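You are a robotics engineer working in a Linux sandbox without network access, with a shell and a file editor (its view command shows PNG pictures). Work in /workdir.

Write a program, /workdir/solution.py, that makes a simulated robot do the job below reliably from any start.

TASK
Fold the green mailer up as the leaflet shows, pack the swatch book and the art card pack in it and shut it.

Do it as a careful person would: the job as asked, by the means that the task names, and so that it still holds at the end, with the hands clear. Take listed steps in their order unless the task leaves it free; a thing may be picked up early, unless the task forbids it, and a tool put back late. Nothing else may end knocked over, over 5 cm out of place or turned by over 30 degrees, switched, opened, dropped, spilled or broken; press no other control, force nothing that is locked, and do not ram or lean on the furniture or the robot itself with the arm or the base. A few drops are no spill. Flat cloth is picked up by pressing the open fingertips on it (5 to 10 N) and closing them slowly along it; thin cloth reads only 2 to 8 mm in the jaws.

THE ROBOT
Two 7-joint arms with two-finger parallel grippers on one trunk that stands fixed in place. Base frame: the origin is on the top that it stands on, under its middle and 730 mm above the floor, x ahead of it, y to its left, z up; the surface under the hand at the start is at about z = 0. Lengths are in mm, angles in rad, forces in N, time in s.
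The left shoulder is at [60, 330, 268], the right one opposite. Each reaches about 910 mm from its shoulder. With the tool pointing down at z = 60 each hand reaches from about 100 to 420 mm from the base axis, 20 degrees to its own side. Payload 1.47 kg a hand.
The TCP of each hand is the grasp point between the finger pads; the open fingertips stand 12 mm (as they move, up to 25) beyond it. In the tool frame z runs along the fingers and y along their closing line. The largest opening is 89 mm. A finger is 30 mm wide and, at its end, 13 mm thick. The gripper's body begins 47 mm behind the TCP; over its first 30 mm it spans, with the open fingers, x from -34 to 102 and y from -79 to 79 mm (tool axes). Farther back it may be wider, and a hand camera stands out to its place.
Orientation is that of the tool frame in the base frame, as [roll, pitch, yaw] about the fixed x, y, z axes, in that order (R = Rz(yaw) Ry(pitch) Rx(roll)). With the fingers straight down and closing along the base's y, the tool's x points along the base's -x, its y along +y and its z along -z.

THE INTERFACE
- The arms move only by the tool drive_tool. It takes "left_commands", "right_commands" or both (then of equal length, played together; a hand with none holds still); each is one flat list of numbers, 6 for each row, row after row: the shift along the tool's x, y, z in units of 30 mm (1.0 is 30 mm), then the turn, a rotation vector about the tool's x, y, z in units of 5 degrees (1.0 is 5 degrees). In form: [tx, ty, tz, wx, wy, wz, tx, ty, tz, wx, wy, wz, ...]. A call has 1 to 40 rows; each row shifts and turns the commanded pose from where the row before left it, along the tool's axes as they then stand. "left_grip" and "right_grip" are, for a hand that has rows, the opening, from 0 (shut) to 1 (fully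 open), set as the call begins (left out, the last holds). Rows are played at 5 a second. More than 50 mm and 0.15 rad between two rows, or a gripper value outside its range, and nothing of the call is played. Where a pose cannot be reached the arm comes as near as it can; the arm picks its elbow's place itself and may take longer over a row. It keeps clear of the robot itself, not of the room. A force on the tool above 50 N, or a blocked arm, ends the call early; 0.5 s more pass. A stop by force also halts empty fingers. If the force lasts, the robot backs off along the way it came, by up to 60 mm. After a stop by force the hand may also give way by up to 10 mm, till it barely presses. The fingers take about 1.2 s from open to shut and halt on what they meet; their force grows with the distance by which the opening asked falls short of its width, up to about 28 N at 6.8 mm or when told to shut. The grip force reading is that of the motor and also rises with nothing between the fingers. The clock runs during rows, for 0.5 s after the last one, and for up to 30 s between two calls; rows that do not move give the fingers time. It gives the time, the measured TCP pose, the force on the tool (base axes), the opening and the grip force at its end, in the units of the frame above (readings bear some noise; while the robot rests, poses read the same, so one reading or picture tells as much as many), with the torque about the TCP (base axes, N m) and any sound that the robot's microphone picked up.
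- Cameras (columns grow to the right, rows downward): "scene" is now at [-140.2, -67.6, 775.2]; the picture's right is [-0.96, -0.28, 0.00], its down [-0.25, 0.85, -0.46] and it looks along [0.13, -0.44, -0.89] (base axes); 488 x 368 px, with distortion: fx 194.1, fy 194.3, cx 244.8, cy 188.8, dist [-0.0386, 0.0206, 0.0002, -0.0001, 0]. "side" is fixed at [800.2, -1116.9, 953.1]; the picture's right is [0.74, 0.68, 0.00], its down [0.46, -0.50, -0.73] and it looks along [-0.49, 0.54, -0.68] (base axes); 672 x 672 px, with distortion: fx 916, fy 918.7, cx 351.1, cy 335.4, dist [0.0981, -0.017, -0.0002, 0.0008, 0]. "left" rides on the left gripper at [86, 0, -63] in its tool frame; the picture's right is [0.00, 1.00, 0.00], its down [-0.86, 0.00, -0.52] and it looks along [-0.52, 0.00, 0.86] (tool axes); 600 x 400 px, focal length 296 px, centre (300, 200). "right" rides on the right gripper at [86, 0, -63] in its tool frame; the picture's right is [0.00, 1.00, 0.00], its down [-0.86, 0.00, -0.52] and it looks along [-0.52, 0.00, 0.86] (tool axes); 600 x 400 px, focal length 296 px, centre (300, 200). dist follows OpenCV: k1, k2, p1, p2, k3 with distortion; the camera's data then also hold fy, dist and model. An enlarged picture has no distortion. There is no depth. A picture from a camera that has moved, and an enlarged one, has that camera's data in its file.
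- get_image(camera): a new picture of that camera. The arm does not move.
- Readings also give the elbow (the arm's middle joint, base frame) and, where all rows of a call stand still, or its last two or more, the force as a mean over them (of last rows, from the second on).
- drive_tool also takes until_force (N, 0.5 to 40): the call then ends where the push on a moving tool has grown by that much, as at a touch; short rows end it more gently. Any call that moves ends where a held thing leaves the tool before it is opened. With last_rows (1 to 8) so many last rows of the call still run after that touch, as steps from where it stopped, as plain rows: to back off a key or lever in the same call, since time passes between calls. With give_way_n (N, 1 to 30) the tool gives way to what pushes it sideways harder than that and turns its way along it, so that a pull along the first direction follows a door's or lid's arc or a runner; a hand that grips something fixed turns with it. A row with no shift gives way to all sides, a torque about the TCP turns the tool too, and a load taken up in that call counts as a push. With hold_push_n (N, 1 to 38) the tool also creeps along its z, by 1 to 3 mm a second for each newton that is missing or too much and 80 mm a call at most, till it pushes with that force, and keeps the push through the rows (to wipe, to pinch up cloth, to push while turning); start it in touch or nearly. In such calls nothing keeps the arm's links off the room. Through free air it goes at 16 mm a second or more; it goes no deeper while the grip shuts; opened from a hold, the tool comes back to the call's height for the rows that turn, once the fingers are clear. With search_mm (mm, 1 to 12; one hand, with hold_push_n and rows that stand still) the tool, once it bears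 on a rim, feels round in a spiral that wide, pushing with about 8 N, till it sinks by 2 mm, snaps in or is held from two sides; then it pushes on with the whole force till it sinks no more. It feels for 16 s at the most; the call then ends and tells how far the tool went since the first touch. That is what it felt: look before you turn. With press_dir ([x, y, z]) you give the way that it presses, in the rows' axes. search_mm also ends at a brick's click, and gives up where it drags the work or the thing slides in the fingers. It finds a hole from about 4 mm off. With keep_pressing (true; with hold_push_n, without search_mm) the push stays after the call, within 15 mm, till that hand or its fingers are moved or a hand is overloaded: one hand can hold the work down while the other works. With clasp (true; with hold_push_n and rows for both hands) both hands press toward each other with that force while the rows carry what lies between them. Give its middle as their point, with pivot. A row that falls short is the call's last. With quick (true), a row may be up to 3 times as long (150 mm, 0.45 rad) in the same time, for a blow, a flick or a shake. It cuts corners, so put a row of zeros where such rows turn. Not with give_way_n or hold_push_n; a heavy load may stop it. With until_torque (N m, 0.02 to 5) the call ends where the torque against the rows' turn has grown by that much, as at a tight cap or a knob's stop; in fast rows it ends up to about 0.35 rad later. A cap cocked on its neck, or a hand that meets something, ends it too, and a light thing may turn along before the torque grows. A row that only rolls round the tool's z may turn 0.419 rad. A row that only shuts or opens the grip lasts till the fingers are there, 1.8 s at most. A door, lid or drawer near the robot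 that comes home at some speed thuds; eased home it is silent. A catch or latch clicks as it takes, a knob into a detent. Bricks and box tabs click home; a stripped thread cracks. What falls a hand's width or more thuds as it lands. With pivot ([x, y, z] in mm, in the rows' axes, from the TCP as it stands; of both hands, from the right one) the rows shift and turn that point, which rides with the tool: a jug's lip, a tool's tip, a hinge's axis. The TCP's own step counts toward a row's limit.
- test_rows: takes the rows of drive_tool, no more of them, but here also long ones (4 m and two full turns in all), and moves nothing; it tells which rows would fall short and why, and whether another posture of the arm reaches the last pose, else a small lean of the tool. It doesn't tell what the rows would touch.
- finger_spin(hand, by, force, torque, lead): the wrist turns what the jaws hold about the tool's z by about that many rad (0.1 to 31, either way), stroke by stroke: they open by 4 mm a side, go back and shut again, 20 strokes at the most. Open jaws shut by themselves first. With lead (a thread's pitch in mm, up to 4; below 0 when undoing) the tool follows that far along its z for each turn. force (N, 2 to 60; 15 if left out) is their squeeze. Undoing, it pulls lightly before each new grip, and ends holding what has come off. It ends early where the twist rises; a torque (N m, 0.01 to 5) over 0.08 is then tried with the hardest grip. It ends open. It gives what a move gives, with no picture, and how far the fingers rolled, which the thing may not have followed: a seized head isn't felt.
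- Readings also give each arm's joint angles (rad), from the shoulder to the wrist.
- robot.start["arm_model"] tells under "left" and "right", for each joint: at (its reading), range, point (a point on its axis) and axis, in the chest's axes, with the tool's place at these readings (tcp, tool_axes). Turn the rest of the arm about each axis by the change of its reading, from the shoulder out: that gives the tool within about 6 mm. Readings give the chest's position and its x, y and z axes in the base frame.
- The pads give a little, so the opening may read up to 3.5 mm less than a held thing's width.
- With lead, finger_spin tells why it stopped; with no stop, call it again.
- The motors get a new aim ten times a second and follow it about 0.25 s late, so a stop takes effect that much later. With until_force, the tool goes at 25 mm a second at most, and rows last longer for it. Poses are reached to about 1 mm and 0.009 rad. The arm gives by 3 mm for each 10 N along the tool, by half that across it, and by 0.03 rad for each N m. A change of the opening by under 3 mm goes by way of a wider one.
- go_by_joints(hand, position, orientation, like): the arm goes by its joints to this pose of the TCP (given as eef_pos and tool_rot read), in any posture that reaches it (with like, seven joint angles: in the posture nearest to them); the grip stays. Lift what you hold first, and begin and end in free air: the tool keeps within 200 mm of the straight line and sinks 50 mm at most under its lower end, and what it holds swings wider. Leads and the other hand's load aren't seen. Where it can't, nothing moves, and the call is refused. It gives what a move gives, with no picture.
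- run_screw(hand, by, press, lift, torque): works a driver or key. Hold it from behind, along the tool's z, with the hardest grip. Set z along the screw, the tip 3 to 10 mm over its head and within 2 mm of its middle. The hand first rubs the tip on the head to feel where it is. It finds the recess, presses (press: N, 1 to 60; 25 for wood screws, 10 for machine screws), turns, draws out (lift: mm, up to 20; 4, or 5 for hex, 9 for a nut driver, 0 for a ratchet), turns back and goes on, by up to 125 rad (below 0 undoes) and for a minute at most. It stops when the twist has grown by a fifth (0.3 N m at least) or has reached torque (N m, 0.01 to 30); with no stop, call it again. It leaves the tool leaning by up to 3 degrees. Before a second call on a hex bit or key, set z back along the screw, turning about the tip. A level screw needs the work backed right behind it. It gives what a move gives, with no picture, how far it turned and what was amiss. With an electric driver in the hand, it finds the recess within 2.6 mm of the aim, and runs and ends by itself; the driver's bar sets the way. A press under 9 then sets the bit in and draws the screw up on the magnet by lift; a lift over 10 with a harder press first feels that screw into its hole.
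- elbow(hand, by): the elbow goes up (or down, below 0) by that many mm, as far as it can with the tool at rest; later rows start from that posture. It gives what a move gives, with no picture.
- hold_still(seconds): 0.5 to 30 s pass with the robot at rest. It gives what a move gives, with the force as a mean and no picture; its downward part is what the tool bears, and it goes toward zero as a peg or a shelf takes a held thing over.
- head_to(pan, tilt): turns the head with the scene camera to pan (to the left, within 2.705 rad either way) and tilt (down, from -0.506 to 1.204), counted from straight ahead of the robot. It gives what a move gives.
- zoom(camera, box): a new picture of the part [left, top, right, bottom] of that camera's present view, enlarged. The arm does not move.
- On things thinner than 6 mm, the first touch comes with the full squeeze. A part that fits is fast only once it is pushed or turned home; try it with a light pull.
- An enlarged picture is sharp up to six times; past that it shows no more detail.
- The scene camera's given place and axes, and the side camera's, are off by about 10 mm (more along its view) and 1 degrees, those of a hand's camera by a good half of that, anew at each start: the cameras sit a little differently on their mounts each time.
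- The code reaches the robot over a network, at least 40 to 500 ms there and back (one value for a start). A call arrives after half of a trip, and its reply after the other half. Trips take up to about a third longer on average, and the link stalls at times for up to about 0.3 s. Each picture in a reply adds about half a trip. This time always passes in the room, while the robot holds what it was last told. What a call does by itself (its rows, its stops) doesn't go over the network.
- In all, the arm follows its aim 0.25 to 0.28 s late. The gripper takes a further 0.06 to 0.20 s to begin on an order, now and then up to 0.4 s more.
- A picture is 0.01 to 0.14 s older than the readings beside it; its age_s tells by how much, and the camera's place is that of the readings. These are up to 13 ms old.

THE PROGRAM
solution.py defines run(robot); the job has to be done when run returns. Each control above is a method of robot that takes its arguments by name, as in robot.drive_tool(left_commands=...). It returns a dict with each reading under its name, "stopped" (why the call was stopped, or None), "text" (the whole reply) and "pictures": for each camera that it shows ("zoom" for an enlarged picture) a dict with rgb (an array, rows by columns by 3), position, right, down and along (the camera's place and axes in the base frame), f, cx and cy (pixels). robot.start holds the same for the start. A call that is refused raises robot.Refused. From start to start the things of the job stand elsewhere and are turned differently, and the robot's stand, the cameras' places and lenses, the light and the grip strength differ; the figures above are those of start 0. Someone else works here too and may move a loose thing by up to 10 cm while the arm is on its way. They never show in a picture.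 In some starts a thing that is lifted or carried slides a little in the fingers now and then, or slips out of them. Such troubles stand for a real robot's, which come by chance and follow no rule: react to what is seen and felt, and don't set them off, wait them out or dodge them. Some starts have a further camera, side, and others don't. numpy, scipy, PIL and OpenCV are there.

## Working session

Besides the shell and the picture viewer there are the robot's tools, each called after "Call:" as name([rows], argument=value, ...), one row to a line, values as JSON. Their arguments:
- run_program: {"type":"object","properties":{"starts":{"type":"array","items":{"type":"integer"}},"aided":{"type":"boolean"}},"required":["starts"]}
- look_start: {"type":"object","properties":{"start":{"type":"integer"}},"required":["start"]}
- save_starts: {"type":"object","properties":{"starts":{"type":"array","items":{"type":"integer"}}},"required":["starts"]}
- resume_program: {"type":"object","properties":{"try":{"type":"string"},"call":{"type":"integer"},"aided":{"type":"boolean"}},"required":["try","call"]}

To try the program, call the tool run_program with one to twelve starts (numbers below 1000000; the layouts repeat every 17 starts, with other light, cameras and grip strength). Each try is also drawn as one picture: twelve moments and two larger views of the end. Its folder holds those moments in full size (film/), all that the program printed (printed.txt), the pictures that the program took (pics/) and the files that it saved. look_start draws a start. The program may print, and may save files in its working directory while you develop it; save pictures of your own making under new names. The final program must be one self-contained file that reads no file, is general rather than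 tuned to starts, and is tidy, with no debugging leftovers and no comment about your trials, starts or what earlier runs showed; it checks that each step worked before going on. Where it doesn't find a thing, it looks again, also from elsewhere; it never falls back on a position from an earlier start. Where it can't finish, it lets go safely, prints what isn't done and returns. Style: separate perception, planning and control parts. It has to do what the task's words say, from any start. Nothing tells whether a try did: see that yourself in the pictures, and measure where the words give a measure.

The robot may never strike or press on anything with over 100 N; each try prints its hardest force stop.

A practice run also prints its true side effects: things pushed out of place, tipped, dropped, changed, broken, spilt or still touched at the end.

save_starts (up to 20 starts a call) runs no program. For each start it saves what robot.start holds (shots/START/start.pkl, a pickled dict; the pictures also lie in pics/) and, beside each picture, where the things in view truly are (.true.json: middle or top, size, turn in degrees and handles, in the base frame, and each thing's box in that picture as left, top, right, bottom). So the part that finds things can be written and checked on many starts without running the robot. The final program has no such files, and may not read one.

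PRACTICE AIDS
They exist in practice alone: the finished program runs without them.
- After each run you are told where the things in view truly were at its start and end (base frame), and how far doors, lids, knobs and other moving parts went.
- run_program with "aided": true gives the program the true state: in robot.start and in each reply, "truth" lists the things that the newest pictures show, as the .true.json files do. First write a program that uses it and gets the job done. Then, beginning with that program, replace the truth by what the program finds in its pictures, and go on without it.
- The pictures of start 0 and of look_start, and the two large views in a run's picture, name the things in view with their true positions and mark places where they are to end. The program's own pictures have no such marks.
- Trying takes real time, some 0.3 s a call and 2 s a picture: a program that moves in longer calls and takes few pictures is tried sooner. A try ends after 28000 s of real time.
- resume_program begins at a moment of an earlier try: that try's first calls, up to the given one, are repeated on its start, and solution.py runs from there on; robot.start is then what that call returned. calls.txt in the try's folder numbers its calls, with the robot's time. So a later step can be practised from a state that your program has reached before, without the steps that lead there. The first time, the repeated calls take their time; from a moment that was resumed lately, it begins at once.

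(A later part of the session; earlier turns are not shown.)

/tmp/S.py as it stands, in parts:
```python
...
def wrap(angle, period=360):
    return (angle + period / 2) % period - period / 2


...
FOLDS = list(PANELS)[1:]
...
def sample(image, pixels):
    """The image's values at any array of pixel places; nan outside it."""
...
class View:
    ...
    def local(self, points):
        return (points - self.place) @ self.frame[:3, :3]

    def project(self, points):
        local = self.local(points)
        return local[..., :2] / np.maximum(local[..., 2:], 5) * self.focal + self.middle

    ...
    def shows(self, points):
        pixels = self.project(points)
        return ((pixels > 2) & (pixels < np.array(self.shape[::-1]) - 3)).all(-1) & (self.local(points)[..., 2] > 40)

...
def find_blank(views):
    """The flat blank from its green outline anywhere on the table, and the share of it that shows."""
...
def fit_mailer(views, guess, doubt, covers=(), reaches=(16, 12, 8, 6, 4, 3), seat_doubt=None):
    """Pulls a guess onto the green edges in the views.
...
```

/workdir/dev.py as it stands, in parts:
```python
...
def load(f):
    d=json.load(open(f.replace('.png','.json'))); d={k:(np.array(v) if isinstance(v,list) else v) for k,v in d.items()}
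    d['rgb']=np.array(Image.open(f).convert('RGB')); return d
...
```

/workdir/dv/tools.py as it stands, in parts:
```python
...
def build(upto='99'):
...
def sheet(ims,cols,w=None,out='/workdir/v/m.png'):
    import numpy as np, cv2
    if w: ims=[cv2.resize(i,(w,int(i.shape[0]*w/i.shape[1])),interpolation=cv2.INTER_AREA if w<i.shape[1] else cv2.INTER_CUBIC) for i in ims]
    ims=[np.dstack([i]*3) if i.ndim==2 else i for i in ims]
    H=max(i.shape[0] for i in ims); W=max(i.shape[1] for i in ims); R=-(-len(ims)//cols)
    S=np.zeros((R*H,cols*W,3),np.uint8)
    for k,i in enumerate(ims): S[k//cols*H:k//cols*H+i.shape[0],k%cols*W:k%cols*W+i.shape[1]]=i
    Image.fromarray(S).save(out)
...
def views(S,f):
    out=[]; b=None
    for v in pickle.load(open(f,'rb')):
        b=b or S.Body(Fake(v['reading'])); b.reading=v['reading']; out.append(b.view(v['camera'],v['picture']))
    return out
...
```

Call:
run_program(starts=[17,18,19,20,21,22,23,24,25,26])

```text
start 17: the program ran to its end; ended at 34 s after 26 calls; force stops 0; side effects: none; picture: runs/068_start17/film.png
truly, at the start (base frame, mm): green mailer middle [239.0, -383.0, 2.0], turned 114.0 degrees; swatch book middle [101.0, -643.0, 9.0], turned -60.0 degrees; green mailer inside top [235.0, -384.0, 3.0], turned 114.0 degrees; art card pack middle [17.0, -121.0, 9.0], turned 112.0 degrees; green mailer right front ear middle [271.0, -250.0, 2.0], turned to -0.0 degrees (shut 90.0, open 0.0); green mailer left lid wing middle [126.0, -541.0, 2.0], turned to 0.0 degrees (shut 90.0, open 0.0); green mailer tuck flap middle [13.0, -482.0, 2.0], turned to -0.0 degrees (shut 90.0, open 0.0); green mailer left back ear middle [207.0, -516.0, 2.0], turned to 0.0 degrees (shut 90.0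, open 0.0); green mailer front wall middle [316.0, -349.0, 2.0], turned to 0.0 degrees (shut 90.0, open 0.0); green mailer right inner wall middle [164.0, -213.0, 2.0], turned to 0.0 degrees (shut 90.0, open 0.0); green mailer right wall top middle [177.0, -243.0, 2.0], turned to 0.0 degrees (shut 90.0, open 0.0); green mailer lid middle [86.0, -450.0, 2.0], turned to -0.0 degrees (shut 90.0, open 0.0); green mailer right outer wall middle [191.0, -274.0, 2.0], turned to -0.0 degrees (shut 90.0, open 0.0); green mailer left inner wall middle [314.0, -553.0, 2.0], turned to 0.0 degrees (shut 90.0, open 0.0); green mailer left wall top middle [301.0, -523.0, 2.0], turned to 0.0 degrees (shut 90.0, open 0.0); green mailer left outer wall middle [287.0, -492.0, 2.0], turned to -0.0 degrees (shut 90.0, open 0.0)
truly, at the end (base frame, mm): green mailer middle [239.0, -383.0, 2.0], turned 114.0 degrees; swatch book middle [101.0, -643.0, 9.0], turned -60.0 degrees; green mailer inside top [235.0, -384.0, 3.0], turned 114.0 degrees; art card pack middle [17.0, -121.0, 9.0], turned 112.0 degrees; green mailer right front ear middle [271.0, -250.0, 2.0], turned to -0.0 degrees (shut 90.0, open 0.0); green mailer right wall top middle [177.0, -243.0, 2.0], turned to 0.0 degrees (shut 90.0, open 0.0); green mailer right inner wall middle [164.0, -213.0, 2.0], turned to 0.0 degrees (shut 90.0, open 0.0); green mailer right outer wall middle [191.0, -274.0, 2.0], turned to -0.0 degrees (shut 90.0, open 0.0); green mailer front wall middle [316.0, -349.0, 2.0], turned to 0.0 degrees (shut 90.0, open 0.0); green mailer right back ear middle [119.0, -317.0, 2.0], turned to 0.0 degrees (shut 90.0, open 0.0); green mailer left front ear middle [359.0, -449.0, 2.0], turned to -0.0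 degrees (shut 90.0, open 0.0); green mailer back wall middle [161.0, -417.0, 2.0], turned to -0.0 degrees (shut 90.0, open 0.0); green mailer left outer wall middle [287.0, -492.0, 2.0], turned to -0.0 degrees (shut 90.0, open 0.0); green mailer right lid wing middle [45.0, -360.0, 2.0], turned to 0.0 degrees (shut 90.0, open 0.0); green mailer left wall top middle [301.0, -523.0, 2.0], turned to 0.0 degrees (shut 90.0, open 0.0); green mailer left back ear middle [207.0, -516.0, 2.0], turned to 0.0 degrees (shut 90.0, open 0.0)
truly, parts that move: green mailer right front ear turns from 90 (shut) to 0 (open) degrees: -0 at the start, -0 to -0 on the way, -0 at the end; green mailer left lid wing turns from 90 (shut) to 0 (open) degrees: 0 at the start, 0 to 0 on the way, 0 at the end; green mailer tuck flap turns from 90 (shut) to 0 (open) degrees: -0 at the start, -0 to -0 on the way, -0 at the end; green mailer left back ear turns from 90 (shut) to 0 (open) degrees: 0 at the start, 0 to 0 on the way, 0 at the end; green mailer front wall turns from 90 (shut) to 0 (open) degrees: 0 at the start, 0 to 0 on the way, 0 at the end; green mailer right inner wall turns from 90 (shut) to 0 (open) degrees: 0 at the start, 0 to 0 on the way, 0 at the end; green mailer right wall top turns from 90 (shut) to 0 (open) degrees: 0 at the start, 0 to 0 on the way, 0 at the end; green mailer lid turns from 90 (shut) to 0 (open) degrees: -0 at the start, -0 to -0 on the way, -0 at the end
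25 23 28 26 28 26

start 18: the program ran to its end; ended at 43 s after 26 calls; force stops 0; side effects: none; picture: runs/068_start18/film.png
truly, at the start (base frame, mm): green mailer middle [318.0, -295.0, 2.0], turned 88.0 degrees; swatch book middle [184.0, -553.0, 9.0], turned 159.0 degrees; green mailer inside top [314.0, -295.0, 3.0], turned 88.0 degrees; art card pack middle [190.0, 22.0, 9.0], turned 139.0 degrees; green mailer right inner wall middle [324.0, -109.0, 2.0], turned to 0.0 degrees (shut 90.0, open 0.0); green mailer right front ear middle [404.0, -189.0, 2.0], turned to -0.0 degrees (shut 90.0, open 0.0); green mailer left outer wall middle [314.0, -414.0, 2.0], turned to -0.0 degrees (shut 90.0, open 0.0); green mailer right wall top middle [323.0, -143.0, 2.0], turned to 0.0 degrees (shut 90.0, open 0.0); green mailer left wall top middle [313.0, -448.0, 2.0], turned to 0.0 degrees (shut 90.0, open 0.0); green mailer left front ear middle [397.0, -407.0, 2.0], turned to -0.0 degrees (shut 90.0, open 0.0); green mailer left inner wall middle [312.0, -481.0, 2.0], turned to 0.0 degrees (shut 90.0, open 0.0); green mailer right outer wall middle [322.0, -176.0, 2.0], turned to -0.0 degrees (shut 90.0, open 0.0); green mailer left back ear middle [231.0, -401.0, 2.0], turned to 0.0 degrees (shut 90.0, open 0.0); green mailer front wall middle [402.0, -298.0, 2.0], turned to -0.0 degrees (shut 90.0, open 0.0); green mailer back wall middle [233.0, -293.0, 2.0], turned to -0.0 degrees (shut 90.0, open 0.0); green mailer left lid wing middle [147.0, -389.0, 2.0], turned to 0.0 degrees (shut 90.0, open 0.0)
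truly, at the end (base frame, mm): green mailer middle [318.0, -295.0, 2.0], turned 88.0 degrees; swatch book middle [184.0, -553.0, 9.0], turned 159.0 degrees; green mailer inside top [314.0, -295.0, 3.0], turned 88.0 degrees; art card pack middle [190.0, 22.0, 9.0], turned 139.0 degrees; green mailer right outer wall middle [322.0, -176.0, 2.0], turned to -0.0 degrees (shut 90.0, open 0.0); green mailer right wall top middle [323.0, -143.0, 2.0], turned to 0.0 degrees (shut 90.0, open 0.0); green mailer right inner wall middle [324.0, -109.0, 2.0], turned to 0.0 degrees (shut 90.0, open 0.0); green mailer right front ear middle [404.0, -189.0, 2.0], turned to -0.0 degrees (shut 90.0, open 0.0); green mailer right back ear middle [238.0, -184.0, 2.0], turned to 0.0 degrees (shut 90.0, open 0.0); green mailer front wall middle [402.0, -298.0, 2.0], turned to -0.0 degrees (shut 90.0, open 0.0); green mailer back wall middle [233.0, -293.0, 2.0], turned to -0.0 degrees (shut 90.0, open 0.0); green mailer right lid wing middle [153.0, -191.0, 2.0], turned to 0.0 degrees (shut 90.0, open 0.0); green mailer lid middle [150.0, -290.0, 2.0], turned to -0.0 degrees (shut 90.0, open 0.0); green mailer left outer wall middle [314.0, -414.0, 2.0], turned to -0.0 degrees (shut 90.0, open 0.0); green mailer left front ear middle [397.0, -407.0, 2.0], turned to -0.0 degrees (shut 90.0, open 0.0); green mailer left back ear middle [231.0, -401.0, 2.0], turned to 0.0 degrees (shut 90.0, open 0.0)
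truly, parts that move: green mailer right inner wall turns from 90 (shut) to 0 (open) degrees: 0 at the start, 0 to 0 on the way, 0 at the end; green mailer right front ear turns from 90 (shut) to 0 (open) degrees: -0 at the start, -0 to -0 on the way, -0 at the end; green mailer left outer wall turns from 90 (shut) to 0 (open) degrees: -0 at the start, -0 to -0 on the way, -0 at the end; green mailer right wall top turns from 90 (shut) to 0 (open) degrees: 0 at the start, 0 to 0 on the way, 0 at the end; green mailer left wall top turns from 90 (shut) to 0 (open) degrees: 0 at the start, 0 to 0 on the way, 0 at the end; green mailer left front ear turns from 90 (shut) to 0 (open) degrees: -0 at the start, -0 to -0 on the way, -0 at the end; green mailer left inner wall turns from 90 (shut) to 0 (open) degrees: 0 at the start, 0 to 0 on the way, 0 at the end; green mailer right outer wall turns from 90 (shut) to 0 (open) degrees: -0 at the start, -0 to -0 on the way, -0 at the end
25 23 28 26 28 26

start 19: the program ran to its end; ended at 41 s after 26 calls; force stops 0; side effects: none; picture: runs/068_start19/film.png
truly, at the start (base frame, mm): green mailer middle [247.0, -350.0, 2.0], turned 86.0 degrees; swatch book middle [134.0, -732.0, 9.0], turned 7.0 degrees; green mailer inside top [243.0, -350.0, 3.0], turned 86.0 degrees; art card pack middle [139.0, -112.0, 9.0], turned 8.0 degrees; green mailer left inner wall middle [234.0, -536.0, 2.0], turned to 0.0 degrees (shut 90.0, open 0.0); green mailer left wall top middle [237.0, -503.0, 2.0], turned to 0.0 degrees (shut 90.0, open 0.0); green mailer left back ear middle [157.0, -453.0, 2.0], turned to 0.0 degrees (shut 90.0, open 0.0); green mailer left lid wing middle [73.0, -439.0, 2.0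], turned to 0.0 degrees (shut 90.0, open 0.0); green mailer right inner wall middle [259.0, -165.0, 2.0], turned to 0.0 degrees (shut 90.0, open 0.0); green mailer right front ear middle [337.0, -247.0, 2.0], turned to -0.0 degrees (shut 90.0, open 0.0); green mailer left outer wall middle [239.0, -469.0, 2.0], turned to -0.0 degrees (shut 90.0, open 0.0); green mailer right wall top middle [257.0, -198.0, 2.0], turned to 0.0 degrees (shut 90.0, open 0.0); green mailer right outer wall middle [254.0, -232.0, 2.0], turned to -0.0 degrees (shut 90.0, open 0.0)
truly, at the end (base frame, mm): green mailer middle [247.0, -350.0, 2.0], turned 86.0 degrees; swatch book middle [134.0, -732.0, 9.0], turned 7.0 degrees; green mailer inside top [243.0, -350.0, 3.0], turned 86.0 degrees; art card pack middle [139.0, -112.0, 9.0], turned 8.0 degrees; green mailer right inner wall middle [259.0, -165.0, 2.0], turned to 0.0 degrees (shut 90.0, open 0.0); green mailer right wall top middle [257.0, -198.0, 2.0], turned to 0.0 degrees (shut 90.0, open 0.0); green mailer right front ear middle [337.0, -247.0, 2.0], turned to -0.0 degrees (shut 90.0, open 0.0); green mailer right outer wall middle [254.0, -232.0, 2.0], turned to -0.0 degrees (shut 90.0, open 0.0); green mailer right back ear middle [171.0, -236.0, 2.0], turned to 0.0 degrees (shut 90.0, open 0.0); green mailer front wall middle [331.0, -356.0, 2.0], turned to 0.0 degrees (shut 90.0, open 0.0); green mailer back wall middle [162.0, -345.0, 2.0], turned to -0.0 degrees (shut 90.0, open 0.0); green mailer right lid wing middle [86.0, -240.0, 2.0], turned to 0.0 degrees (shut 90.0, open 0.0); green mailer left front ear middle [322.0, -464.0, 2.0], turned to -0.0 degrees (shut 90.0, open 0.0); green mailer lid middle [80.0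, -339.0, 2.0], turned to -0.0 degrees (shut 90.0, open 0.0); green mailer left outer wall middle [239.0, -469.0, 2.0], turned to -0.0 degrees (shut 90.0, open 0.0); green mailer left back ear middle [157.0, -453.0, 2.0], turned to 0.0 degrees (shut 90.0, open 0.0)
truly, parts that move: green mailer left inner wall turns from 90 (shut) to 0 (open) degrees: 0 at the start, 0 to 0 on the way, 0 at the end; green mailer left wall top turns from 90 (shut) to 0 (open) degrees: 0 at the start, 0 to 0 on the way, 0 at the end; green mailer left back ear turns from 90 (shut) to 0 (open) degrees: 0 at the start, 0 to 0 on the way, 0 at the end; green mailer left lid wing turns from 90 (shut) to 0 (open) degrees: 0 at the start, 0 to 0 on the way, 0 at the end; green mailer right inner wall turns from 90 (shut) to 0 (open) degrees: 0 at the start, 0 to 0 on the way, 0 at the end; green mailer right front ear turns from 90 (shut) to 0 (open) degrees: -0 at the start, -0 to -0 on the way, -0 at the end; green mailer left outer wall turns from 90 (shut) to 0 (open) degrees: -0 at the start, -0 to -0 on the way, -0 at the end; green mailer right wall top turns from 90 (shut) to 0 (open) degrees: 0 at the start, 0 to 0 on the way, 0 at the end
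25 23 28 26 28 26

start 20: the program ran to its end; ended at 39 s after 26 calls; force stops 0; side effects: none; picture: runs/068_start20/film.png
truly, at the start (base frame, mm): green mailer middle [265.0, -272.0, 2.0], turned 84.0 degrees; swatch book middle [247.0, -612.0, 9.0], turned -96.0 degrees; green mailer inside top [261.0, -271.0, 3.0], turned 84.0 degrees; art card pack middle [94.0, -49.0, 9.0], turned 80.0 degrees; green mailer right front ear middle [359.0, -173.0, 2.0], turned to -0.0 degrees (shut 90.0, open 0.0); green mailer right inner wall middle [285.0, -87.0, 2.0], turned to 0.0 degrees (shut 90.0, open 0.0); green mailer right wall top middle [281.0, -120.0, 2.0], turned to 0.0 degrees (shut 90.0, open 0.0); green mailer right outer wall middle [278.0, -154.0, 2.0], turned to -0.0 degrees (shut 90.0, open 0.0); green mailer front wall middle [349.0, -281.0, 2.0], turned to -0.0 degrees (shut 90.0, open 0.0); green mailer right back ear middle [194.0, -155.0, 2.0], turned to 0.0 degrees (shut 90.0, open 0.0); green mailer back wall middle [181.0, -263.0, 2.0], turned to -0.0 degrees (shut 90.0, open 0.0); green mailer left front ear middle [336.0, -389.0, 2.0], turned to -0.0 degrees (shut 90.0, open 0.0); green mailer right lid wing middle [109.0, -155.0, 2.0], turned to 0.0 degrees (shut 90.0, open 0.0); green mailer left outer wall middle [252.0, -390.0, 2.0], turned to -0.0 degrees (shut 90.0, open 0.0)
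truly, at the end (base frame, mm): green mailer middle [265.0, -272.0, 2.0], turned 84.0 degrees; swatch book middle [247.0, -612.0, 9.0], turned -96.0 degrees; green mailer inside top [261.0, -271.0, 3.0], turned 84.0 degrees; art card pack middle [94.0, -49.0, 9.0], turned 80.0 degrees; green mailer right front ear middle [359.0, -173.0, 2.0], turned to -0.0 degrees (shut 90.0, open 0.0); green mailer right outer wall middle [278.0, -154.0, 2.0], turned to -0.0 degrees (shut 90.0, open 0.0); green mailer right wall top middle [281.0, -120.0, 2.0], turned to 0.0 degrees (shut 90.0, open 0.0); green mailer right inner wall middle [285.0, -87.0, 2.0], turned to 0.0 degrees (shut 90.0, open 0.0); green mailer front wall middle [349.0, -281.0, 2.0], turned to -0.0 degrees (shut 90.0, open 0.0); green mailer right back ear middle [194.0, -155.0, 2.0], turned to 0.0 degrees (shut 90.0, open 0.0); green mailer back wall middle [181.0, -263.0, 2.0], turned to -0.0 degrees (shut 90.0, open 0.0); green mailer right lid wing middle [109.0, -155.0, 2.0], turned to 0.0 degrees (shut 90.0, open 0.0); green mailer left front ear middle [336.0, -389.0, 2.0], turned to -0.0 degrees (shut 90.0, open 0.0); green mailer left outer wall middle [252.0, -390.0, 2.0], turned to -0.0 degrees (shut 90.0, open 0.0); green mailer lid middle [98.0, -254.0, 2.0], turned to -0.0 degrees (shut 90.0, open 0.0); green mailer left back ear middle [171.0, -371.0, 2.0], turned to 0.0 degrees (shut 90.0, open 0.0)
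truly, parts that move: green mailer right front ear turns from 90 (shut) to 0 (open) degrees: -0 at the start, -0 to -0 on the way, -0 at the end; green mailer right inner wall turns from 90 (shut) to 0 (open) degrees: 0 at the start, 0 to 0 on the way, 0 at the end; green mailer right wall top turns from 90 (shut) to 0 (open) degrees: 0 at the start, 0 to 0 on the way, 0 at the end; green mailer right outer wall turns from 90 (shut) to 0 (open) degrees: -0 at the start, -0 to -0 on the way, -0 at the end; green mailer front wall turns from 90 (shut) to 0 (open) degrees: -0 at the start, -0 to -0 on the way, -0 at the end; green mailer right back ear turns from 90 (shut) to 0 (open) degrees: 0 at the start, 0 to 0 on the way, 0 at the end; green mailer back wall turns from 90 (shut) to 0 (open) degrees: -0 at the start, -0 to -0 on the way, -0 at the end; green mailer left front ear turns from 90 (shut) to 0 (open) degrees: -0 at the start, -0 to -0 on the way, -0 at the end
25 23 28 26 28 26

start 21: the program ran to its end; ended at 43 s after 25 calls; force stops 0; side effects: none; picture: runs/068_start21/film.png
truly, at the start (base frame, mm): green mailer middle [75.0, -149.0, 2.0], turned -166.0 degrees; swatch book middle [200.0, -546.0, 9.0], turned 40.0 degrees; green mailer inside top [76.0, -153.0, 3.0], turned -166.0 degrees; art card pack middle [144.0, 44.0, 9.0], turned 12.0 degrees; green mailer left inner wall middle [256.0, -104.0, 2.0], turned to 0.0 degrees (shut 90.0, open 0.0); green mailer left wall top middle [223.0, -112.0, 2.0], turned to 0.0 degrees (shut 90.0, open 0.0); green mailer left outer wall middle [191.0, -120.0, 2.0], turned to -0.0 degrees (shut 90.0, open 0.0); pan tray leaflet middle [-256.0, -890.0, 393.0], turned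 -90.0 degrees; green mailer left front ear middle [160.0, -42.0, 2.0], turned to -0.0 degrees (shut 90.0, open 0.0); green mailer left back ear middle [201.0, -204.0, 2.0], turned to 0.0 degrees (shut 90.0, open 0.0); green mailer tuck flap middle [135.0, -389.0, 2.0], turned to -0.0 degrees (shut 90.0, open 0.0); easel leaflet middle [-256.0, -890.0, 83.0], turned -90.0 degrees; green mailer left lid wing middle [212.0, -288.0, 2.0], turned to 0.0 degrees (shut 90.0, open 0.0)
truly, at the end (base frame, mm): green mailer middle [75.0, -149.0, 2.0], turned -166.0 degrees; swatch book middle [200.0, -546.0, 9.0], turned 40.0 degrees; green mailer inside top [76.0, -153.0, 3.0], turned -166.0 degrees; art card pack middle [144.0, 44.0, 9.0], turned 12.0 degrees; green mailer left inner wall middle [256.0, -104.0, 2.0], turned to 0.0 degrees (shut 90.0, open 0.0); green mailer left wall top middle [223.0, -112.0, 2.0], turned to 0.0 degrees (shut 90.0, open 0.0); green mailer left back ear middle [201.0, -204.0, 2.0], turned to 0.0 degrees (shut 90.0, open 0.0); green mailer left outer wall middle [191.0, -120.0, 2.0], turned to -0.0 degrees (shut 90.0, open 0.0); green mailer left lid wing middle [212.0, -288.0, 2.0], turned to 0.0 degrees (shut 90.0, open 0.0); green mailer left front ear middle [160.0, -42.0, 2.0], turned to -0.0 degrees (shut 90.0, open 0.0); green mailer back wall middle [96.0, -231.0, 2.0], turned to -0.0 degrees (shut 90.0, open 0.0); green mailer lid middle [116.0, -312.0, 2.0], turned to -0.0 degrees (shut 90.0, open 0.0); green mailer front wall middle [55.0, -68.0, 2.0], turned to 0.0 degrees (shut 90.0, open 0.0); green mailer tuck flap middle [135.0, -389.0, 2.0], turned to -0.0 degrees (shut 90.0, open 0.0); green mailer right back ear middle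 [-10.0, -256.0, 2.0], turned to 0.0 degrees (shut 90.0, open 0.0); green mailer right lid wing middle [19.0, -336.0, 2.0], turned to 0.0 degrees (shut 90.0, open 0.0)
truly, parts that move: green mailer left inner wall turns from 90 (shut) to 0 (open) degrees: 0 at the start, 0 to 0 on the way, 0 at the end; green mailer left wall top turns from 90 (shut) to 0 (open) degrees: 0 at the start, 0 to 0 on the way, 0 at the end; green mailer left outer wall turns from 90 (shut) to 0 (open) degrees: -0 at the start, -0 to -0 on the way, -0 at the end; green mailer left front ear turns from 90 (shut) to 0 (open) degrees: -0 at the start, -0 to -0 on the way, -0 at the end; green mailer left back ear turns from 90 (shut) to 0 (open) degrees: 0 at the start, 0 to 0 on the way, 0 at the end; green mailer tuck flap turns from 90 (shut) to 0 (open) degrees: -0 at the start, -0 to -0 on the way, -0 at the end; green mailer left lid wing turns from 90 (shut) to 0 (open) degrees: 0 at the start, 0 to 0 on the way, 0 at the end; green mailer front wall turns from 90 (shut) to 0 (open) degrees: 0 at the start, 0 to 0 on the way, 0 at the end
25 23 24 22 28 26

start 22: the program ran to its end; ended at 27 s after 25 calls; force stops 0; side effects: none; picture: runs/068_start22/film.png
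truly, at the start (base frame, mm): green mailer middle [178.0, 61.0, 2.0], turned 126.0 degrees; swatch book middle [309.0, 342.0, 9.0], turned -54.0 degrees; green mailer inside top [175.0, 59.0, 3.0], turned 126.0 degrees; art card pack middle [288.0, -306.0, 9.0], turned -143.0 degrees; mailer leaflet middle [491.0, 11.0, 133.0], turned -97.0 degrees; green mailer left inner wall middle [287.0, -89.0, 2.0], turned to 0.0 degrees (shut 90.0, open 0.0); green mailer left wall top middle [268.0, -62.0, 2.0], turned to 0.0 degrees (shut 90.0, open 0.0); green mailer left front ear middle [309.0, 22.0, 2.0], turned to -0.0 degrees (shut 90.0, open 0.0); green mailer front wall middle [246.0, 111.0, 2.0], turned to 0.0 degrees (shut 90.0, open 0.0); green mailer right front ear middle [182.0, 198.0, 2.0], turned to -0.0 degrees (shut 90.0, open 0.0); green mailer left outer wall middle [248.0, -35.0, 2.0], turned to -0.0 degrees (shut 90.0, open 0.0); green mailer left back ear middle [174.0, -75.0, 2.0], turned to 0.0 degrees (shut 90.0, open 0.0); green mailer right outer wall middle [108.0, 158.0, 2.0], turned to -0.0 degrees (shut 90.0, open 0.0); green mailer right wall top middle [88.0, 185.0, 2.0], turned to 0.0 degrees (shut 90.0, open 0.0); green mailer back wall middle [109.0, 12.0, 2.0], turned to -0.0 degrees (shut 90.0, open 0.0); green mailer right inner wall middle [69.0, 212.0, 2.0], turned to 0.0 degrees (shut 90.0, open 0.0)
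truly, at the end (base frame, mm): green mailer middle [178.0, 61.0, 2.0], turned 126.0 degrees; swatch book middle [309.0, 342.0, 9.0], turned -54.0 degrees; green mailer inside top [175.0, 59.0, 3.0], turned 126.0 degrees; art card pack middle [288.0, -306.0, 9.0], turned -143.0 degrees; green mailer left inner wall middle [287.0, -89.0, 2.0], turned to 0.0 degrees (shut 90.0, open 0.0); green mailer front wall middle [246.0, 111.0, 2.0], turned to 0.0 degrees (shut 90.0, open 0.0); green mailer left wall top middle [268.0, -62.0, 2.0], turned to 0.0 degrees (shut 90.0, open 0.0); green mailer left front ear middle [309.0, 22.0, 2.0], turned to -0.0 degrees (shut 90.0, open 0.0); green mailer right front ear middle [182.0, 198.0, 2.0], turned to -0.0 degrees (shut 90.0, open 0.0); green mailer left outer wall middle [248.0, -35.0, 2.0], turned to -0.0 degrees (shut 90.0, open 0.0); mailer leaflet middle [491.0, 11.0, 133.0], turned -97.0 degrees; green mailer left back ear middle [174.0, -75.0, 2.0], turned to 0.0 degrees (shut 90.0, open 0.0); green mailer right outer wall middle [108.0, 158.0, 2.0], turned to -0.0 degrees (shut 90.0, open 0.0); green mailer left lid wing middle [100.0, -117.0, 2.0], turned to 0.0 degrees (shut 90.0, open 0.0); green mailer right wall top middle [88.0, 185.0, 2.0], turned to 0.0 degrees (shut 90.0, open 0.0); green mailer right inner wall middle [69.0, 212.0, 2.0], turned to 0.0 degrees (shut 90.0, open 0.0)
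truly, parts that move: green mailer left inner wall turns from 90 (shut) to 0 (open) degrees: 0 at the start, 0 to 0 on the way, 0 at the end; green mailer left wall top turns from 90 (shut) to 0 (open) degrees: 0 at the start, 0 to 0 on the way, 0 at the end; green mailer left front ear turns from 90 (shut) to 0 (open) degrees: -0 at the start, -0 to -0 on the way, -0 at the end; green mailer front wall turns from 90 (shut) to 0 (open) degrees: 0 at the start, 0 to 0 on the way, 0 at the end; green mailer right front ear turns from 90 (shut) to 0 (open) degrees: -0 at the start, -0 to -0 on the way, -0 at the end; green mailer left outer wall turns from 90 (shut) to 0 (open) degrees: -0 at the start, -0 to -0 on the way, -0 at the end; green mailer left back ear turns from 90 (shut) to 0 (open) degrees: 0 at the start, 0 to 0 on the way, 0 at the end; green mailer right outer wall turns from 90 (shut) to 0 (open) degrees: -0 at the start, -0 to -0 on the way, -0 at the end
25 29 26 26 28 26

start 23: the program ran to its end; ended at 27 s after 25 calls; force stops 0; side effects: none; picture: runs/068_start23/film.png
truly, at the start (base frame, mm): green mailer middle [265.0, -9.0, 2.0], turned 92.0 degrees; swatch book middle [246.0, -392.0, 9.0], turned 88.0 degrees; green mailer inside top [261.0, -9.0, 3.0], turned 92.0 degrees; art card pack middle [262.0, 266.0, 9.0], turned 38.0 degrees; green mailer right front ear middle [344.0, 104.0, 2.0], turned to -0.0 degrees (shut 90.0, open 0.0); green mailer front wall middle [349.0, -5.0, 2.0], turned to -0.0 degrees (shut 90.0, open 0.0); green mailer right outer wall middle [260.0, 110.0, 2.0], turned to -0.0 degrees (shut 90.0, open 0.0); green mailer right wall top middle [259.0, 144.0, 2.0], turned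 to 0.0 degrees (shut 90.0, open 0.0); green mailer right inner wall middle [257.0, 177.0, 2.0], turned to 0.0 degrees (shut 90.0, open 0.0); green mailer left inner wall middle [273.0, -195.0, 2.0], turned to 0.0 degrees (shut 90.0, open 0.0); green mailer right back ear middle [178.0, 96.0, 2.0], turned to 0.0 degrees (shut 90.0, open 0.0); green mailer left front ear middle [353.0, -114.0, 2.0], turned to -0.0 degrees (shut 90.0, open 0.0); green mailer left wall top middle [272.0, -161.0, 2.0], turned to 0.0 degrees (shut 90.0, open 0.0); green mailer back wall middle [181.0, -12.0, 2.0], turned to -0.0 degrees (shut 90.0, open 0.0); green mailer left outer wall middle [271.0, -128.0, 2.0], turned to -0.0 degrees (shut 90.0, open 0.0); green mailer right lid wing middle [93.0, 83.0, 2.0], turned to 0.0 degrees (shut 90.0, open 0.0)
truly, at the end (base frame, mm): green mailer middle [265.0, -9.0, 2.0], turned 92.0 degrees; swatch book middle [246.0, -392.0, 9.0], turned 88.0 degrees; green mailer inside top [261.0, -9.0, 3.0], turned 92.0 degrees; art card pack middle [262.0, 266.0, 9.0], turned 38.0 degrees; green mailer left wall top middle [272.0, -161.0, 2.0], turned to 0.0 degrees (shut 90.0, open 0.0); green mailer left inner wall middle [273.0, -195.0, 2.0], turned to 0.0 degrees (shut 90.0, open 0.0); green mailer left front ear middle [353.0, -114.0, 2.0], turned to -0.0 degrees (shut 90.0, open 0.0); green mailer right front ear middle [344.0, 104.0, 2.0], turned to -0.0 degrees (shut 90.0, open 0.0); green mailer left outer wall middle [271.0, -128.0, 2.0], turned to -0.0 degrees (shut 90.0, open 0.0); green mailer right inner wall middle [257.0, 177.0, 2.0], turned to 0.0 degrees (shut 90.0, open 0.0); green mailer right wall top middle [259.0, 144.0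, 2.0], turned to 0.0 degrees (shut 90.0, open 0.0); green mailer right outer wall middle [260.0, 110.0, 2.0], turned to -0.0 degrees (shut 90.0, open 0.0); green mailer left back ear middle [187.0, -121.0, 2.0], turned to 0.0 degrees (shut 90.0, open 0.0); green mailer front wall middle [349.0, -5.0, 2.0], turned to -0.0 degrees (shut 90.0, open 0.0); green mailer right back ear middle [178.0, 96.0, 2.0], turned to 0.0 degrees (shut 90.0, open 0.0); green mailer back wall middle [181.0, -12.0, 2.0], turned to -0.0 degrees (shut 90.0, open 0.0)
truly, parts that move: green mailer right front ear turns from 90 (shut) to 0 (open) degrees: -0 at the start, -0 to -0 on the way, -0 at the end; green mailer front wall turns from 90 (shut) to 0 (open) degrees: -0 at the start, -0 to -0 on the way, -0 at the end; green mailer right outer wall turns from 90 (shut) to 0 (open) degrees: -0 at the start, -0 to -0 on the way, -0 at the end; green mailer right wall top turns from 90 (shut) to 0 (open) degrees: 0 at the start, 0 to 0 on the way, 0 at the end; green mailer right inner wall turns from 90 (shut) to 0 (open) degrees: 0 at the start, 0 to 0 on the way, 0 at the end; green mailer left inner wall turns from 90 (shut) to 0 (open) degrees: 0 at the start, 0 to 0 on the way, 0 at the end; green mailer right back ear turns from 90 (shut) to 0 (open) degrees: 0 at the start, 0 to 0 on the way, 0 at the end; green mailer left front ear turns from 90 (shut) to 0 (open) degrees: -0 at the start, -0 to -0 on the way, -0 at the end
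29 28 28 26 27 26

start 24: the program ran to its end; ended at 37 s after 26 calls; force stops 0; side effects: none; picture: runs/068_start24/film.png
truly, at the start (base frame, mm): green mailer middle [214.0, -49.0, 2.0], turned 119.0 degrees; swatch book middle [284.0, -487.0, 9.0], turned -60.0 degrees; green mailer inside top [211.0, -51.0, 3.0], turned 119.0 degrees; art card pack middle [18.0, 129.0, 9.0], turned 39.0 degrees; green mailer left front ear middle [340.0, -103.0, 2.0], turned to -0.0 degrees (shut 90.0, open 0.0); green mailer front wall middle [287.0, -8.0, 2.0], turned to 0.0 degrees (shut 90.0, open 0.0); green mailer left wall top middle [289.0, -182.0, 2.0], turned to 0.0 degrees (shut 90.0, open 0.0); green mailer left outer wall middle [272.0, -153.0, 2.0], turned to -0.0 degrees (shut 90.0, open 0.0); green mailer left inner wall middle [305.0, -211.0, 2.0], turned to 0.0 degrees (shut 90.0, open 0.0); green mailer left back ear middle [195.0, -185.0, 2.0], turned to 0.0 degrees (shut 90.0, open 0.0); green mailer right front ear middle [233.0, 86.0, 2.0], turned to -0.0 degrees (shut 90.0, open 0.0); green mailer back wall middle [140.0, -91.0, 2.0], turned to -0.0 degrees (shut 90.0, open 0.0); green mailer right outer wall middle [156.0, 55.0, 2.0], turned to -0.0 degrees (shut 90.0, open 0.0); green mailer right wall top middle [139.0, 84.0, 2.0], turned to 0.0 degrees (shut 90.0, open 0.0)
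truly, at the end (base frame, mm): green mailer middle [214.0, -49.0, 2.0], turned 119.0 degrees; swatch book middle [284.0, -487.0, 9.0], turned -60.0 degrees; green mailer inside top [211.0, -51.0, 3.0], turned 119.0 degrees; art card pack middle [18.0, 129.0, 9.0], turned 39.0 degrees; green mailer left wall top middle [289.0, -182.0, 2.0], turned to 0.0 degrees (shut 90.0, open 0.0); green mailer left inner wall middle [305.0, -211.0, 2.0], turned to 0.0 degrees (shut 90.0, open 0.0); green mailer left outer wall middle [272.0, -153.0, 2.0], turned to -0.0 degrees (shut 90.0, open 0.0); green mailer left front ear middle [340.0, -103.0, 2.0], turned to -0.0 degrees (shut 90.0, open 0.0); green mailer right front ear middle [233.0, 86.0, 2.0], turned to -0.0 degrees (shut 90.0, open 0.0); green mailer left back ear middle [195.0, -185.0, 2.0], turned to 0.0 degrees (shut 90.0, open 0.0); green mailer front wall middle [287.0, -8.0, 2.0], turned to 0.0 degrees (shut 90.0, open 0.0); green mailer back wall middle [140.0, -91.0, 2.0], turned to -0.0 degrees (shut 90.0, open 0.0); green mailer right outer wall middle [156.0, 55.0, 2.0], turned to -0.0 degrees (shut 90.0, open 0.0); green mailer right wall top middle [139.0, 84.0, 2.0], turned to 0.0 degrees (shut 90.0, open 0.0); green mailer right inner wall middle [123.0, 113.0, 2.0], turned to 0.0 degrees (shut 90.0, open 0.0); green mailer left lid wing middle [117.0, -218.0, 2.0], turned to 0.0 degrees (shut 90.0, open 0.0)
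truly, parts that move: green mailer left front ear turns from 90 (shut) to 0 (open) degrees: -0 at the start, -0 to -0 on the way, -0 at the end; green mailer front wall turns from 90 (shut) to 0 (open) degrees: 0 at the start, 0 to 0 on the way, 0 at the end; green mailer left wall top turns from 90 (shut) to 0 (open) degrees: 0 at the start, 0 to 0 on the way, 0 at the end; green mailer left outer wall turns from 90 (shut) to 0 (open) degrees: -0 at the start, -0 to -0 on the way, -0 at the end; green mailer left inner wall turns from 90 (shut) to 0 (open) degrees: 0 at the start, 0 to 0 on the way, 0 at the end; green mailer left back ear turns from 90 (shut) to 0 (open) degrees: 0 at the start, 0 to 0 on the way, 0 at the end; green mailer right front ear turns from 90 (shut) to 0 (open) degrees: -0 at the start, -0 to -0 on the way, -0 at the end; green mailer back wall turns from 90 (shut) to 0 (open) degrees: -0 at the start, -0 to -0 on the way, -0 at the end
25 23 28 26 28 26

start 25: the program ran to its end; ended at 43 s after 26 calls; force stops 0; side effects: none; picture: runs/068_start25/film.png
truly, at the start (base frame, mm): green mailer middle [272.0, -361.0, 2.0], turned 93.0 degrees; swatch book middle [200.0, -623.0, 9.0], turned 134.0 degrees; green mailer inside top [268.0, -361.0, 3.0], turned 93.0 degrees; art card pack middle [161.0, -152.0, 9.0], turned -102.0 degrees; green mailer right inner wall middle [264.0, -175.0, 2.0], turned to 0.0 degrees (shut 90.0, open 0.0); green mailer right wall top middle [265.0, -209.0, 2.0], turned to 0.0 degrees (shut 90.0, open 0.0); green mailer right front ear middle [350.0, -249.0, 2.0], turned to -0.0 degrees (shut 90.0, open 0.0); green mailer right outer wall middle [267.0, -242.0, 2.0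], turned to -0.0 degrees (shut 90.0, open 0.0); green mailer right back ear middle [184.0, -256.0, 2.0], turned to 0.0 degrees (shut 90.0, open 0.0); green mailer left lid wing middle [109.0, -468.0, 2.0], turned to 0.0 degrees (shut 90.0, open 0.0); green mailer front wall middle [356.0, -357.0, 2.0], turned to 0.0 degrees (shut 90.0, open 0.0); green mailer left inner wall middle [281.0, -547.0, 2.0], turned to 0.0 degrees (shut 90.0, open 0.0); green mailer left back ear middle [194.0, -474.0, 2.0], turned to 0.0 degrees (shut 90.0, open 0.0)
truly, at the end (base frame, mm): green mailer middle [272.0, -361.0, 2.0], turned 93.0 degrees; swatch book middle [200.0, -623.0, 9.0], turned 134.0 degrees; green mailer inside top [268.0, -361.0, 3.0], turned 93.0 degrees; art card pack middle [161.0, -152.0, 9.0], turned -102.0 degrees; green mailer right inner wall middle [264.0, -175.0, 2.0], turned to 0.0 degrees (shut 90.0, open 0.0); green mailer right wall top middle [265.0, -209.0, 2.0], turned to 0.0 degrees (shut 90.0, open 0.0); green mailer right front ear middle [350.0, -249.0, 2.0], turned to -0.0 degrees (shut 90.0, open 0.0); green mailer right outer wall middle [267.0, -242.0, 2.0], turned to -0.0 degrees (shut 90.0, open 0.0); green mailer right back ear middle [184.0, -256.0, 2.0], turned to 0.0 degrees (shut 90.0, open 0.0); green mailer front wall middle [356.0, -357.0, 2.0], turned to 0.0 degrees (shut 90.0, open 0.0); green mailer back wall middle [188.0, -365.0, 2.0], turned to -0.0 degrees (shut 90.0, open 0.0); green mailer right lid wing middle [100.0, -270.0, 2.0], turned to 0.0 degrees (shut 90.0, open 0.0); green mailer lid middle [105.0, -369.0, 2.0], turned to -0.0 degrees (shut 90.0, open 0.0); green mailer left front ear middle [360.0, -466.0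, 2.0], turned to -0.0 degrees (shut 90.0, open 0.0); green mailer left outer wall middle [278.0, -480.0, 2.0], turned to -0.0 degrees (shut 90.0, open 0.0); green mailer left back ear middle [194.0, -474.0, 2.0], turned to 0.0 degrees (shut 90.0, open 0.0)
truly, parts that move: green mailer right inner wall turns from 90 (shut) to 0 (open) degrees: 0 at the start, 0 to 0 on the way, 0 at the end; green mailer right wall top turns from 90 (shut) to 0 (open) degrees: 0 at the start, 0 to 0 on the way, 0 at the end; green mailer right front ear turns from 90 (shut) to 0 (open) degrees: -0 at the start, -0 to -0 on the way, -0 at the end; green mailer right outer wall turns from 90 (shut) to 0 (open) degrees: -0 at the start, -0 to -0 on the way, -0 at the end; green mailer right back ear turns from 90 (shut) to 0 (open) degrees: 0 at the start, 0 to 0 on the way, 0 at the end; green mailer left lid wing turns from 90 (shut) to 0 (open) degrees: 0 at the start, 0 to 0 on the way, 0 at the end; green mailer front wall turns from 90 (shut) to 0 (open) degrees: 0 at the start, 0 to 0 on the way, 0 at the end; green mailer left inner wall turns from 90 (shut) to 0 (open) degrees: 0 at the start, 0 to 0 on the way, 0 at the end
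25 23 28 26 28 26

start 26: the program ran to its end; ended at 36 s after 26 calls; force stops 0; side effects: none; picture: runs/068_start26/film.png
truly, at the start (base frame, mm): green mailer middle [256.0, -192.0, 2.0], turned 78.0 degrees; swatch book middle [104.0, -594.0, 9.0], turned 49.0 degrees; green mailer inside top [253.0, -191.0, 3.0], turned 78.0 degrees; art card pack middle [38.0, 115.0, 9.0], turned 46.0 degrees; pan tray leaflet middle [-206.0, -940.0, 393.0], turned -90.0 degrees; green mailer right front ear middle [360.0, -102.0, 2.0], turned to -0.0 degrees (shut 90.0, open 0.0); green mailer right inner wall middle [294.0, -10.0, 2.0], turned to 0.0 degrees (shut 90.0, open 0.0); green mailer right wall top middle [287.0, -42.0, 2.0], turned to 0.0 degrees (shut 90.0, open 0.0); green mailer right outer wall middle [281.0, -75.0, 2.0], turned to -0.0 degrees (shut 90.0, open 0.0); green mailer front wall middle [339.0, -209.0, 2.0], turned to 0.0 degrees (shut 90.0, open 0.0); green mailer right back ear middle [197.0, -69.0, 2.0], turned to 0.0 degrees (shut 90.0, open 0.0); easel leaflet middle [-206.0, -940.0, 83.0], turned -90.0 degrees
truly, at the end (base frame, mm): green mailer middle [256.0, -192.0, 2.0], turned 78.0 degrees; swatch book middle [104.0, -594.0, 9.0], turned 49.0 degrees; green mailer inside top [253.0, -191.0, 3.0], turned 78.0 degrees; art card pack middle [38.0, 115.0, 9.0], turned 46.0 degrees; green mailer front wall middle [339.0, -209.0, 2.0], turned to 0.0 degrees (shut 90.0, open 0.0); green mailer right front ear middle [360.0, -102.0, 2.0], turned to -0.0 degrees (shut 90.0, open 0.0); green mailer right outer wall middle [281.0, -75.0, 2.0], turned to -0.0 degrees (shut 90.0, open 0.0); green mailer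 right wall top middle [287.0, -42.0, 2.0], turned to 0.0 degrees (shut 90.0, open 0.0); green mailer left front ear middle [316.0, -315.0, 2.0], turned to -0.0 degrees (shut 90.0, open 0.0); green mailer back wall middle [174.0, -175.0, 2.0], turned to -0.0 degrees (shut 90.0, open 0.0); green mailer right inner wall middle [294.0, -10.0, 2.0], turned to 0.0 degrees (shut 90.0, open 0.0); green mailer right back ear middle [197.0, -69.0, 2.0], turned to 0.0 degrees (shut 90.0, open 0.0); green mailer left outer wall middle [232.0, -308.0, 2.0], turned to -0.0 degrees (shut 90.0, open 0.0); green mailer left wall top middle [225.0, -342.0, 2.0], turned to 0.0 degrees (shut 90.0, open 0.0); green mailer left back ear middle [153.0, -281.0, 2.0], turned to 0.0 degrees (shut 90.0, open 0.0); green mailer left inner wall middle [219.0, -374.0, 2.0], turned to 0.0 degrees (shut 90.0, open 0.0)
truly, parts that move: green mailer right front ear turns from 90 (shut) to 0 (open) degrees: -0 at the start, -0 to -0 on the way, -0 at the end; green mailer right inner wall turns from 90 (shut) to 0 (open) degrees: 0 at the start, 0 to 0 on the way, 0 at the end; green mailer right wall top turns from 90 (shut) to 0 (open) degrees: 0 at the start, 0 to 0 on the way, 0 at the end; green mailer right outer wall turns from 90 (shut) to 0 (open) degrees: -0 at the start, -0 to -0 on the way, -0 at the end; green mailer front wall turns from 90 (shut) to 0 (open) degrees: 0 at the start, 0 to 0 on the way, 0 at the end; green mailer right back ear turns from 90 (shut) to 0 (open) degrees: 0 at the start, 0 to 0 on the way, 0 at the end; green mailer right lid wing turns from 90 (shut) to 0 (open) degrees: 0 at the start, 0 to 0 on the way, 0 at the end; green mailer back wall turns from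 90 (shut) to 0 (open) degrees: -0 at the start, -0 to -0 on the way, -0 at the end
25 23 28 26 28 26
```

```bash
cd /workdir; cat >> dv/tools.py <<'E'
def truth0(k):
    T={}
    for f in glob.glob(f'/workdir/shots/{k%17}/pics/*.true.json'):
        d=json.load(open(f))
        for t in (d if isinstance(d,list) else d.get('things',d)): T[t['name']]=t
    return T
def surveys(): return sorted(glob.glob('/workdir/runs/06[78]_*/views.pkl'))
def num(f): return int(f.split('_start')[1].split('/')[0])
E
cat > t1.py <<'E'
from dv.tools import *
S=build(); from S import *
ims=[]
for f in surveys():
    V=views(S,f); H=[V[1],V[3],V[5]]; T=truth0(num(f))['green mailer']
    m,sc=find_blank(H); m=fit_mailer(H,m,np.r_[30,30,8,[0.01]*len(FOLDS)]); print(num(f),(m.centre-T['centre'])[:2],round(wrap(m.yaw-T['yaw']),1),round(sc,2))
    xs,ys=np.arange(620,-330,-4.),np.arange(900,-900,-4.); G=np.stack([*np.meshgrid(xs,ys,indexing='ij'),np.zeros((len(xs),len(ys)))],-1)
    im=np.zeros(G.shape,np.uint8)
    for v in H:
        ok=v.shows(G); im[ok]=np.nan_to_num(sample(v.rgb,v.project(G)))[ok]
    for y in(465,-465): cv2.line(im,(int((900-y)/4),0),(int((900-y)/4),300),(255,0,0))
    for x in(305,-100): cv2.line(im,(0,int((620-x)/4)),(450,int((620-x)/4)),(0,0,255))
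    cv2.putText(im,str(num(f)%17),(5,20),0,0.7,(255,255,0),2); ims.append(im)
sheet(ims,3)
E
python3 t1.py
```

```text
15 [ -7.32 -10.65] -0.4 0.49
17 [-6.99 18.77] -0.5 0.44
18 [13.3   0.84] 1.1 0.62
19 [-6.96  8.62] 0.4 0.48
20 [-12.1   -2.16] -1.6 0.67
21 [ -4.71 -19.11] 0.4 0.69
22 [ 8.36 -4.2 ] -0.4 0.78
23 [-5.76 21.21] 2.1 0.8
24 [-4.22 12.99] -0.2 0.84
25 [12.06 13.92] 0.9 0.43
26 [-10.89  14.16] -0.0 0.76
```

View /workdir/v/m.png

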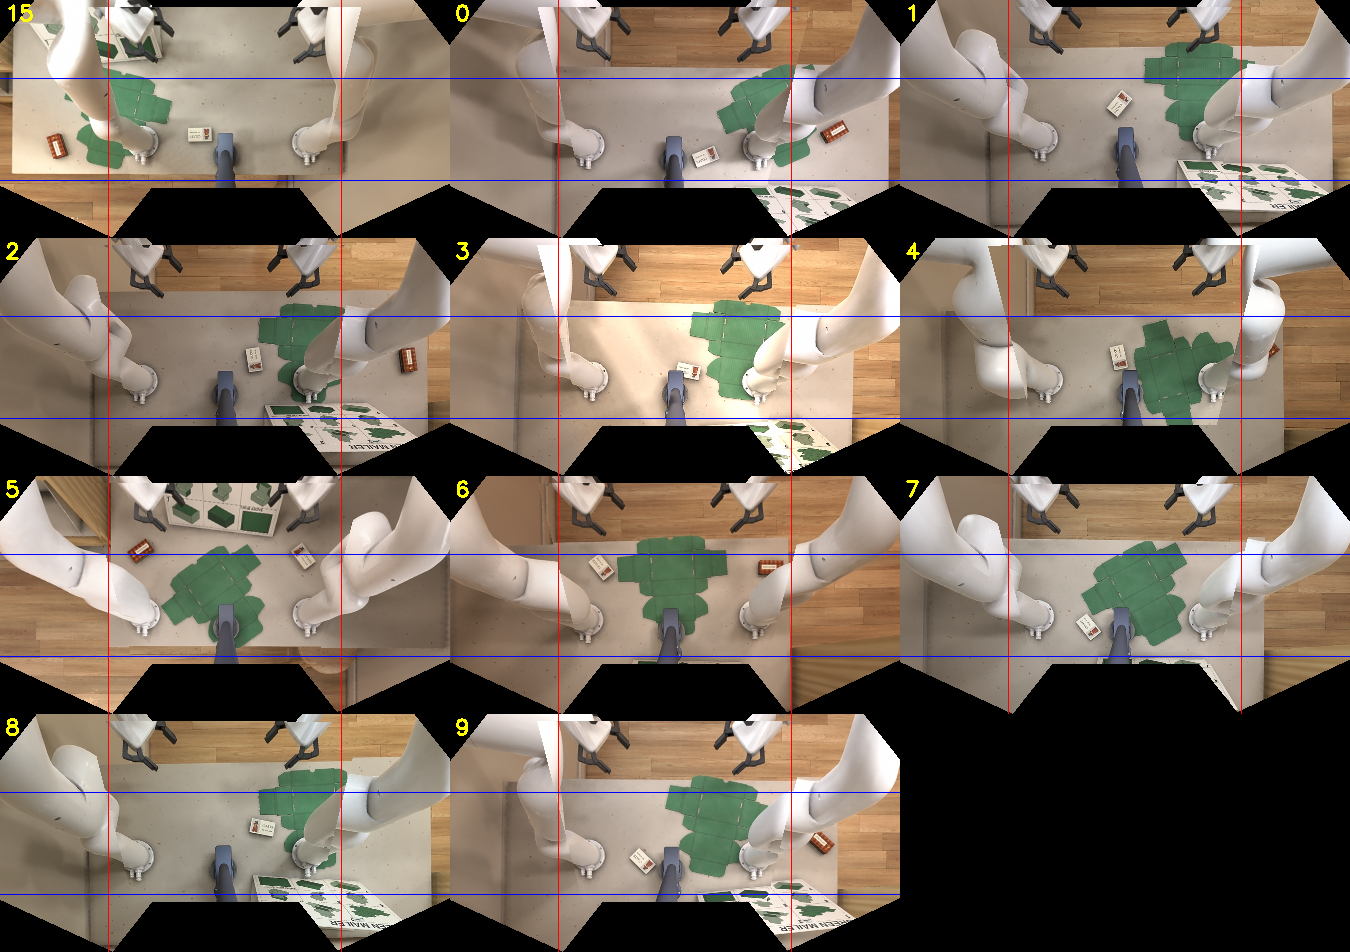

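```bash
cd /workdir; cat > t1.py <<'E'
from dv.tools import *
S=build(); from S import *
ims=[]
for f in surveys()[1:]:
    V=views(S,f); T=truth0(num(f))
    for n,cands in(('swatch book',V[8:10]),('art card pack',V[6:8]),('art card pack',[V[5]])):
        c=np.array(T[n]['centre']); v=max(cands,key=lambda v:v.shows(c)*1e4-norm(v.place-c)); u=v.project(c); h=int(v.focal*85/v.local(c)[2])
        im=cv2.getRectSubPix(v.rgb,(2*h,2*h),tuple(map(float,u))).astype(np.uint8); ims.append(cv2.resize(im,(200,200),interpolation=cv2.INTER_CUBIC))
sheet(ims,6)
E
python3 t1.py
```

```text
(no output)
```

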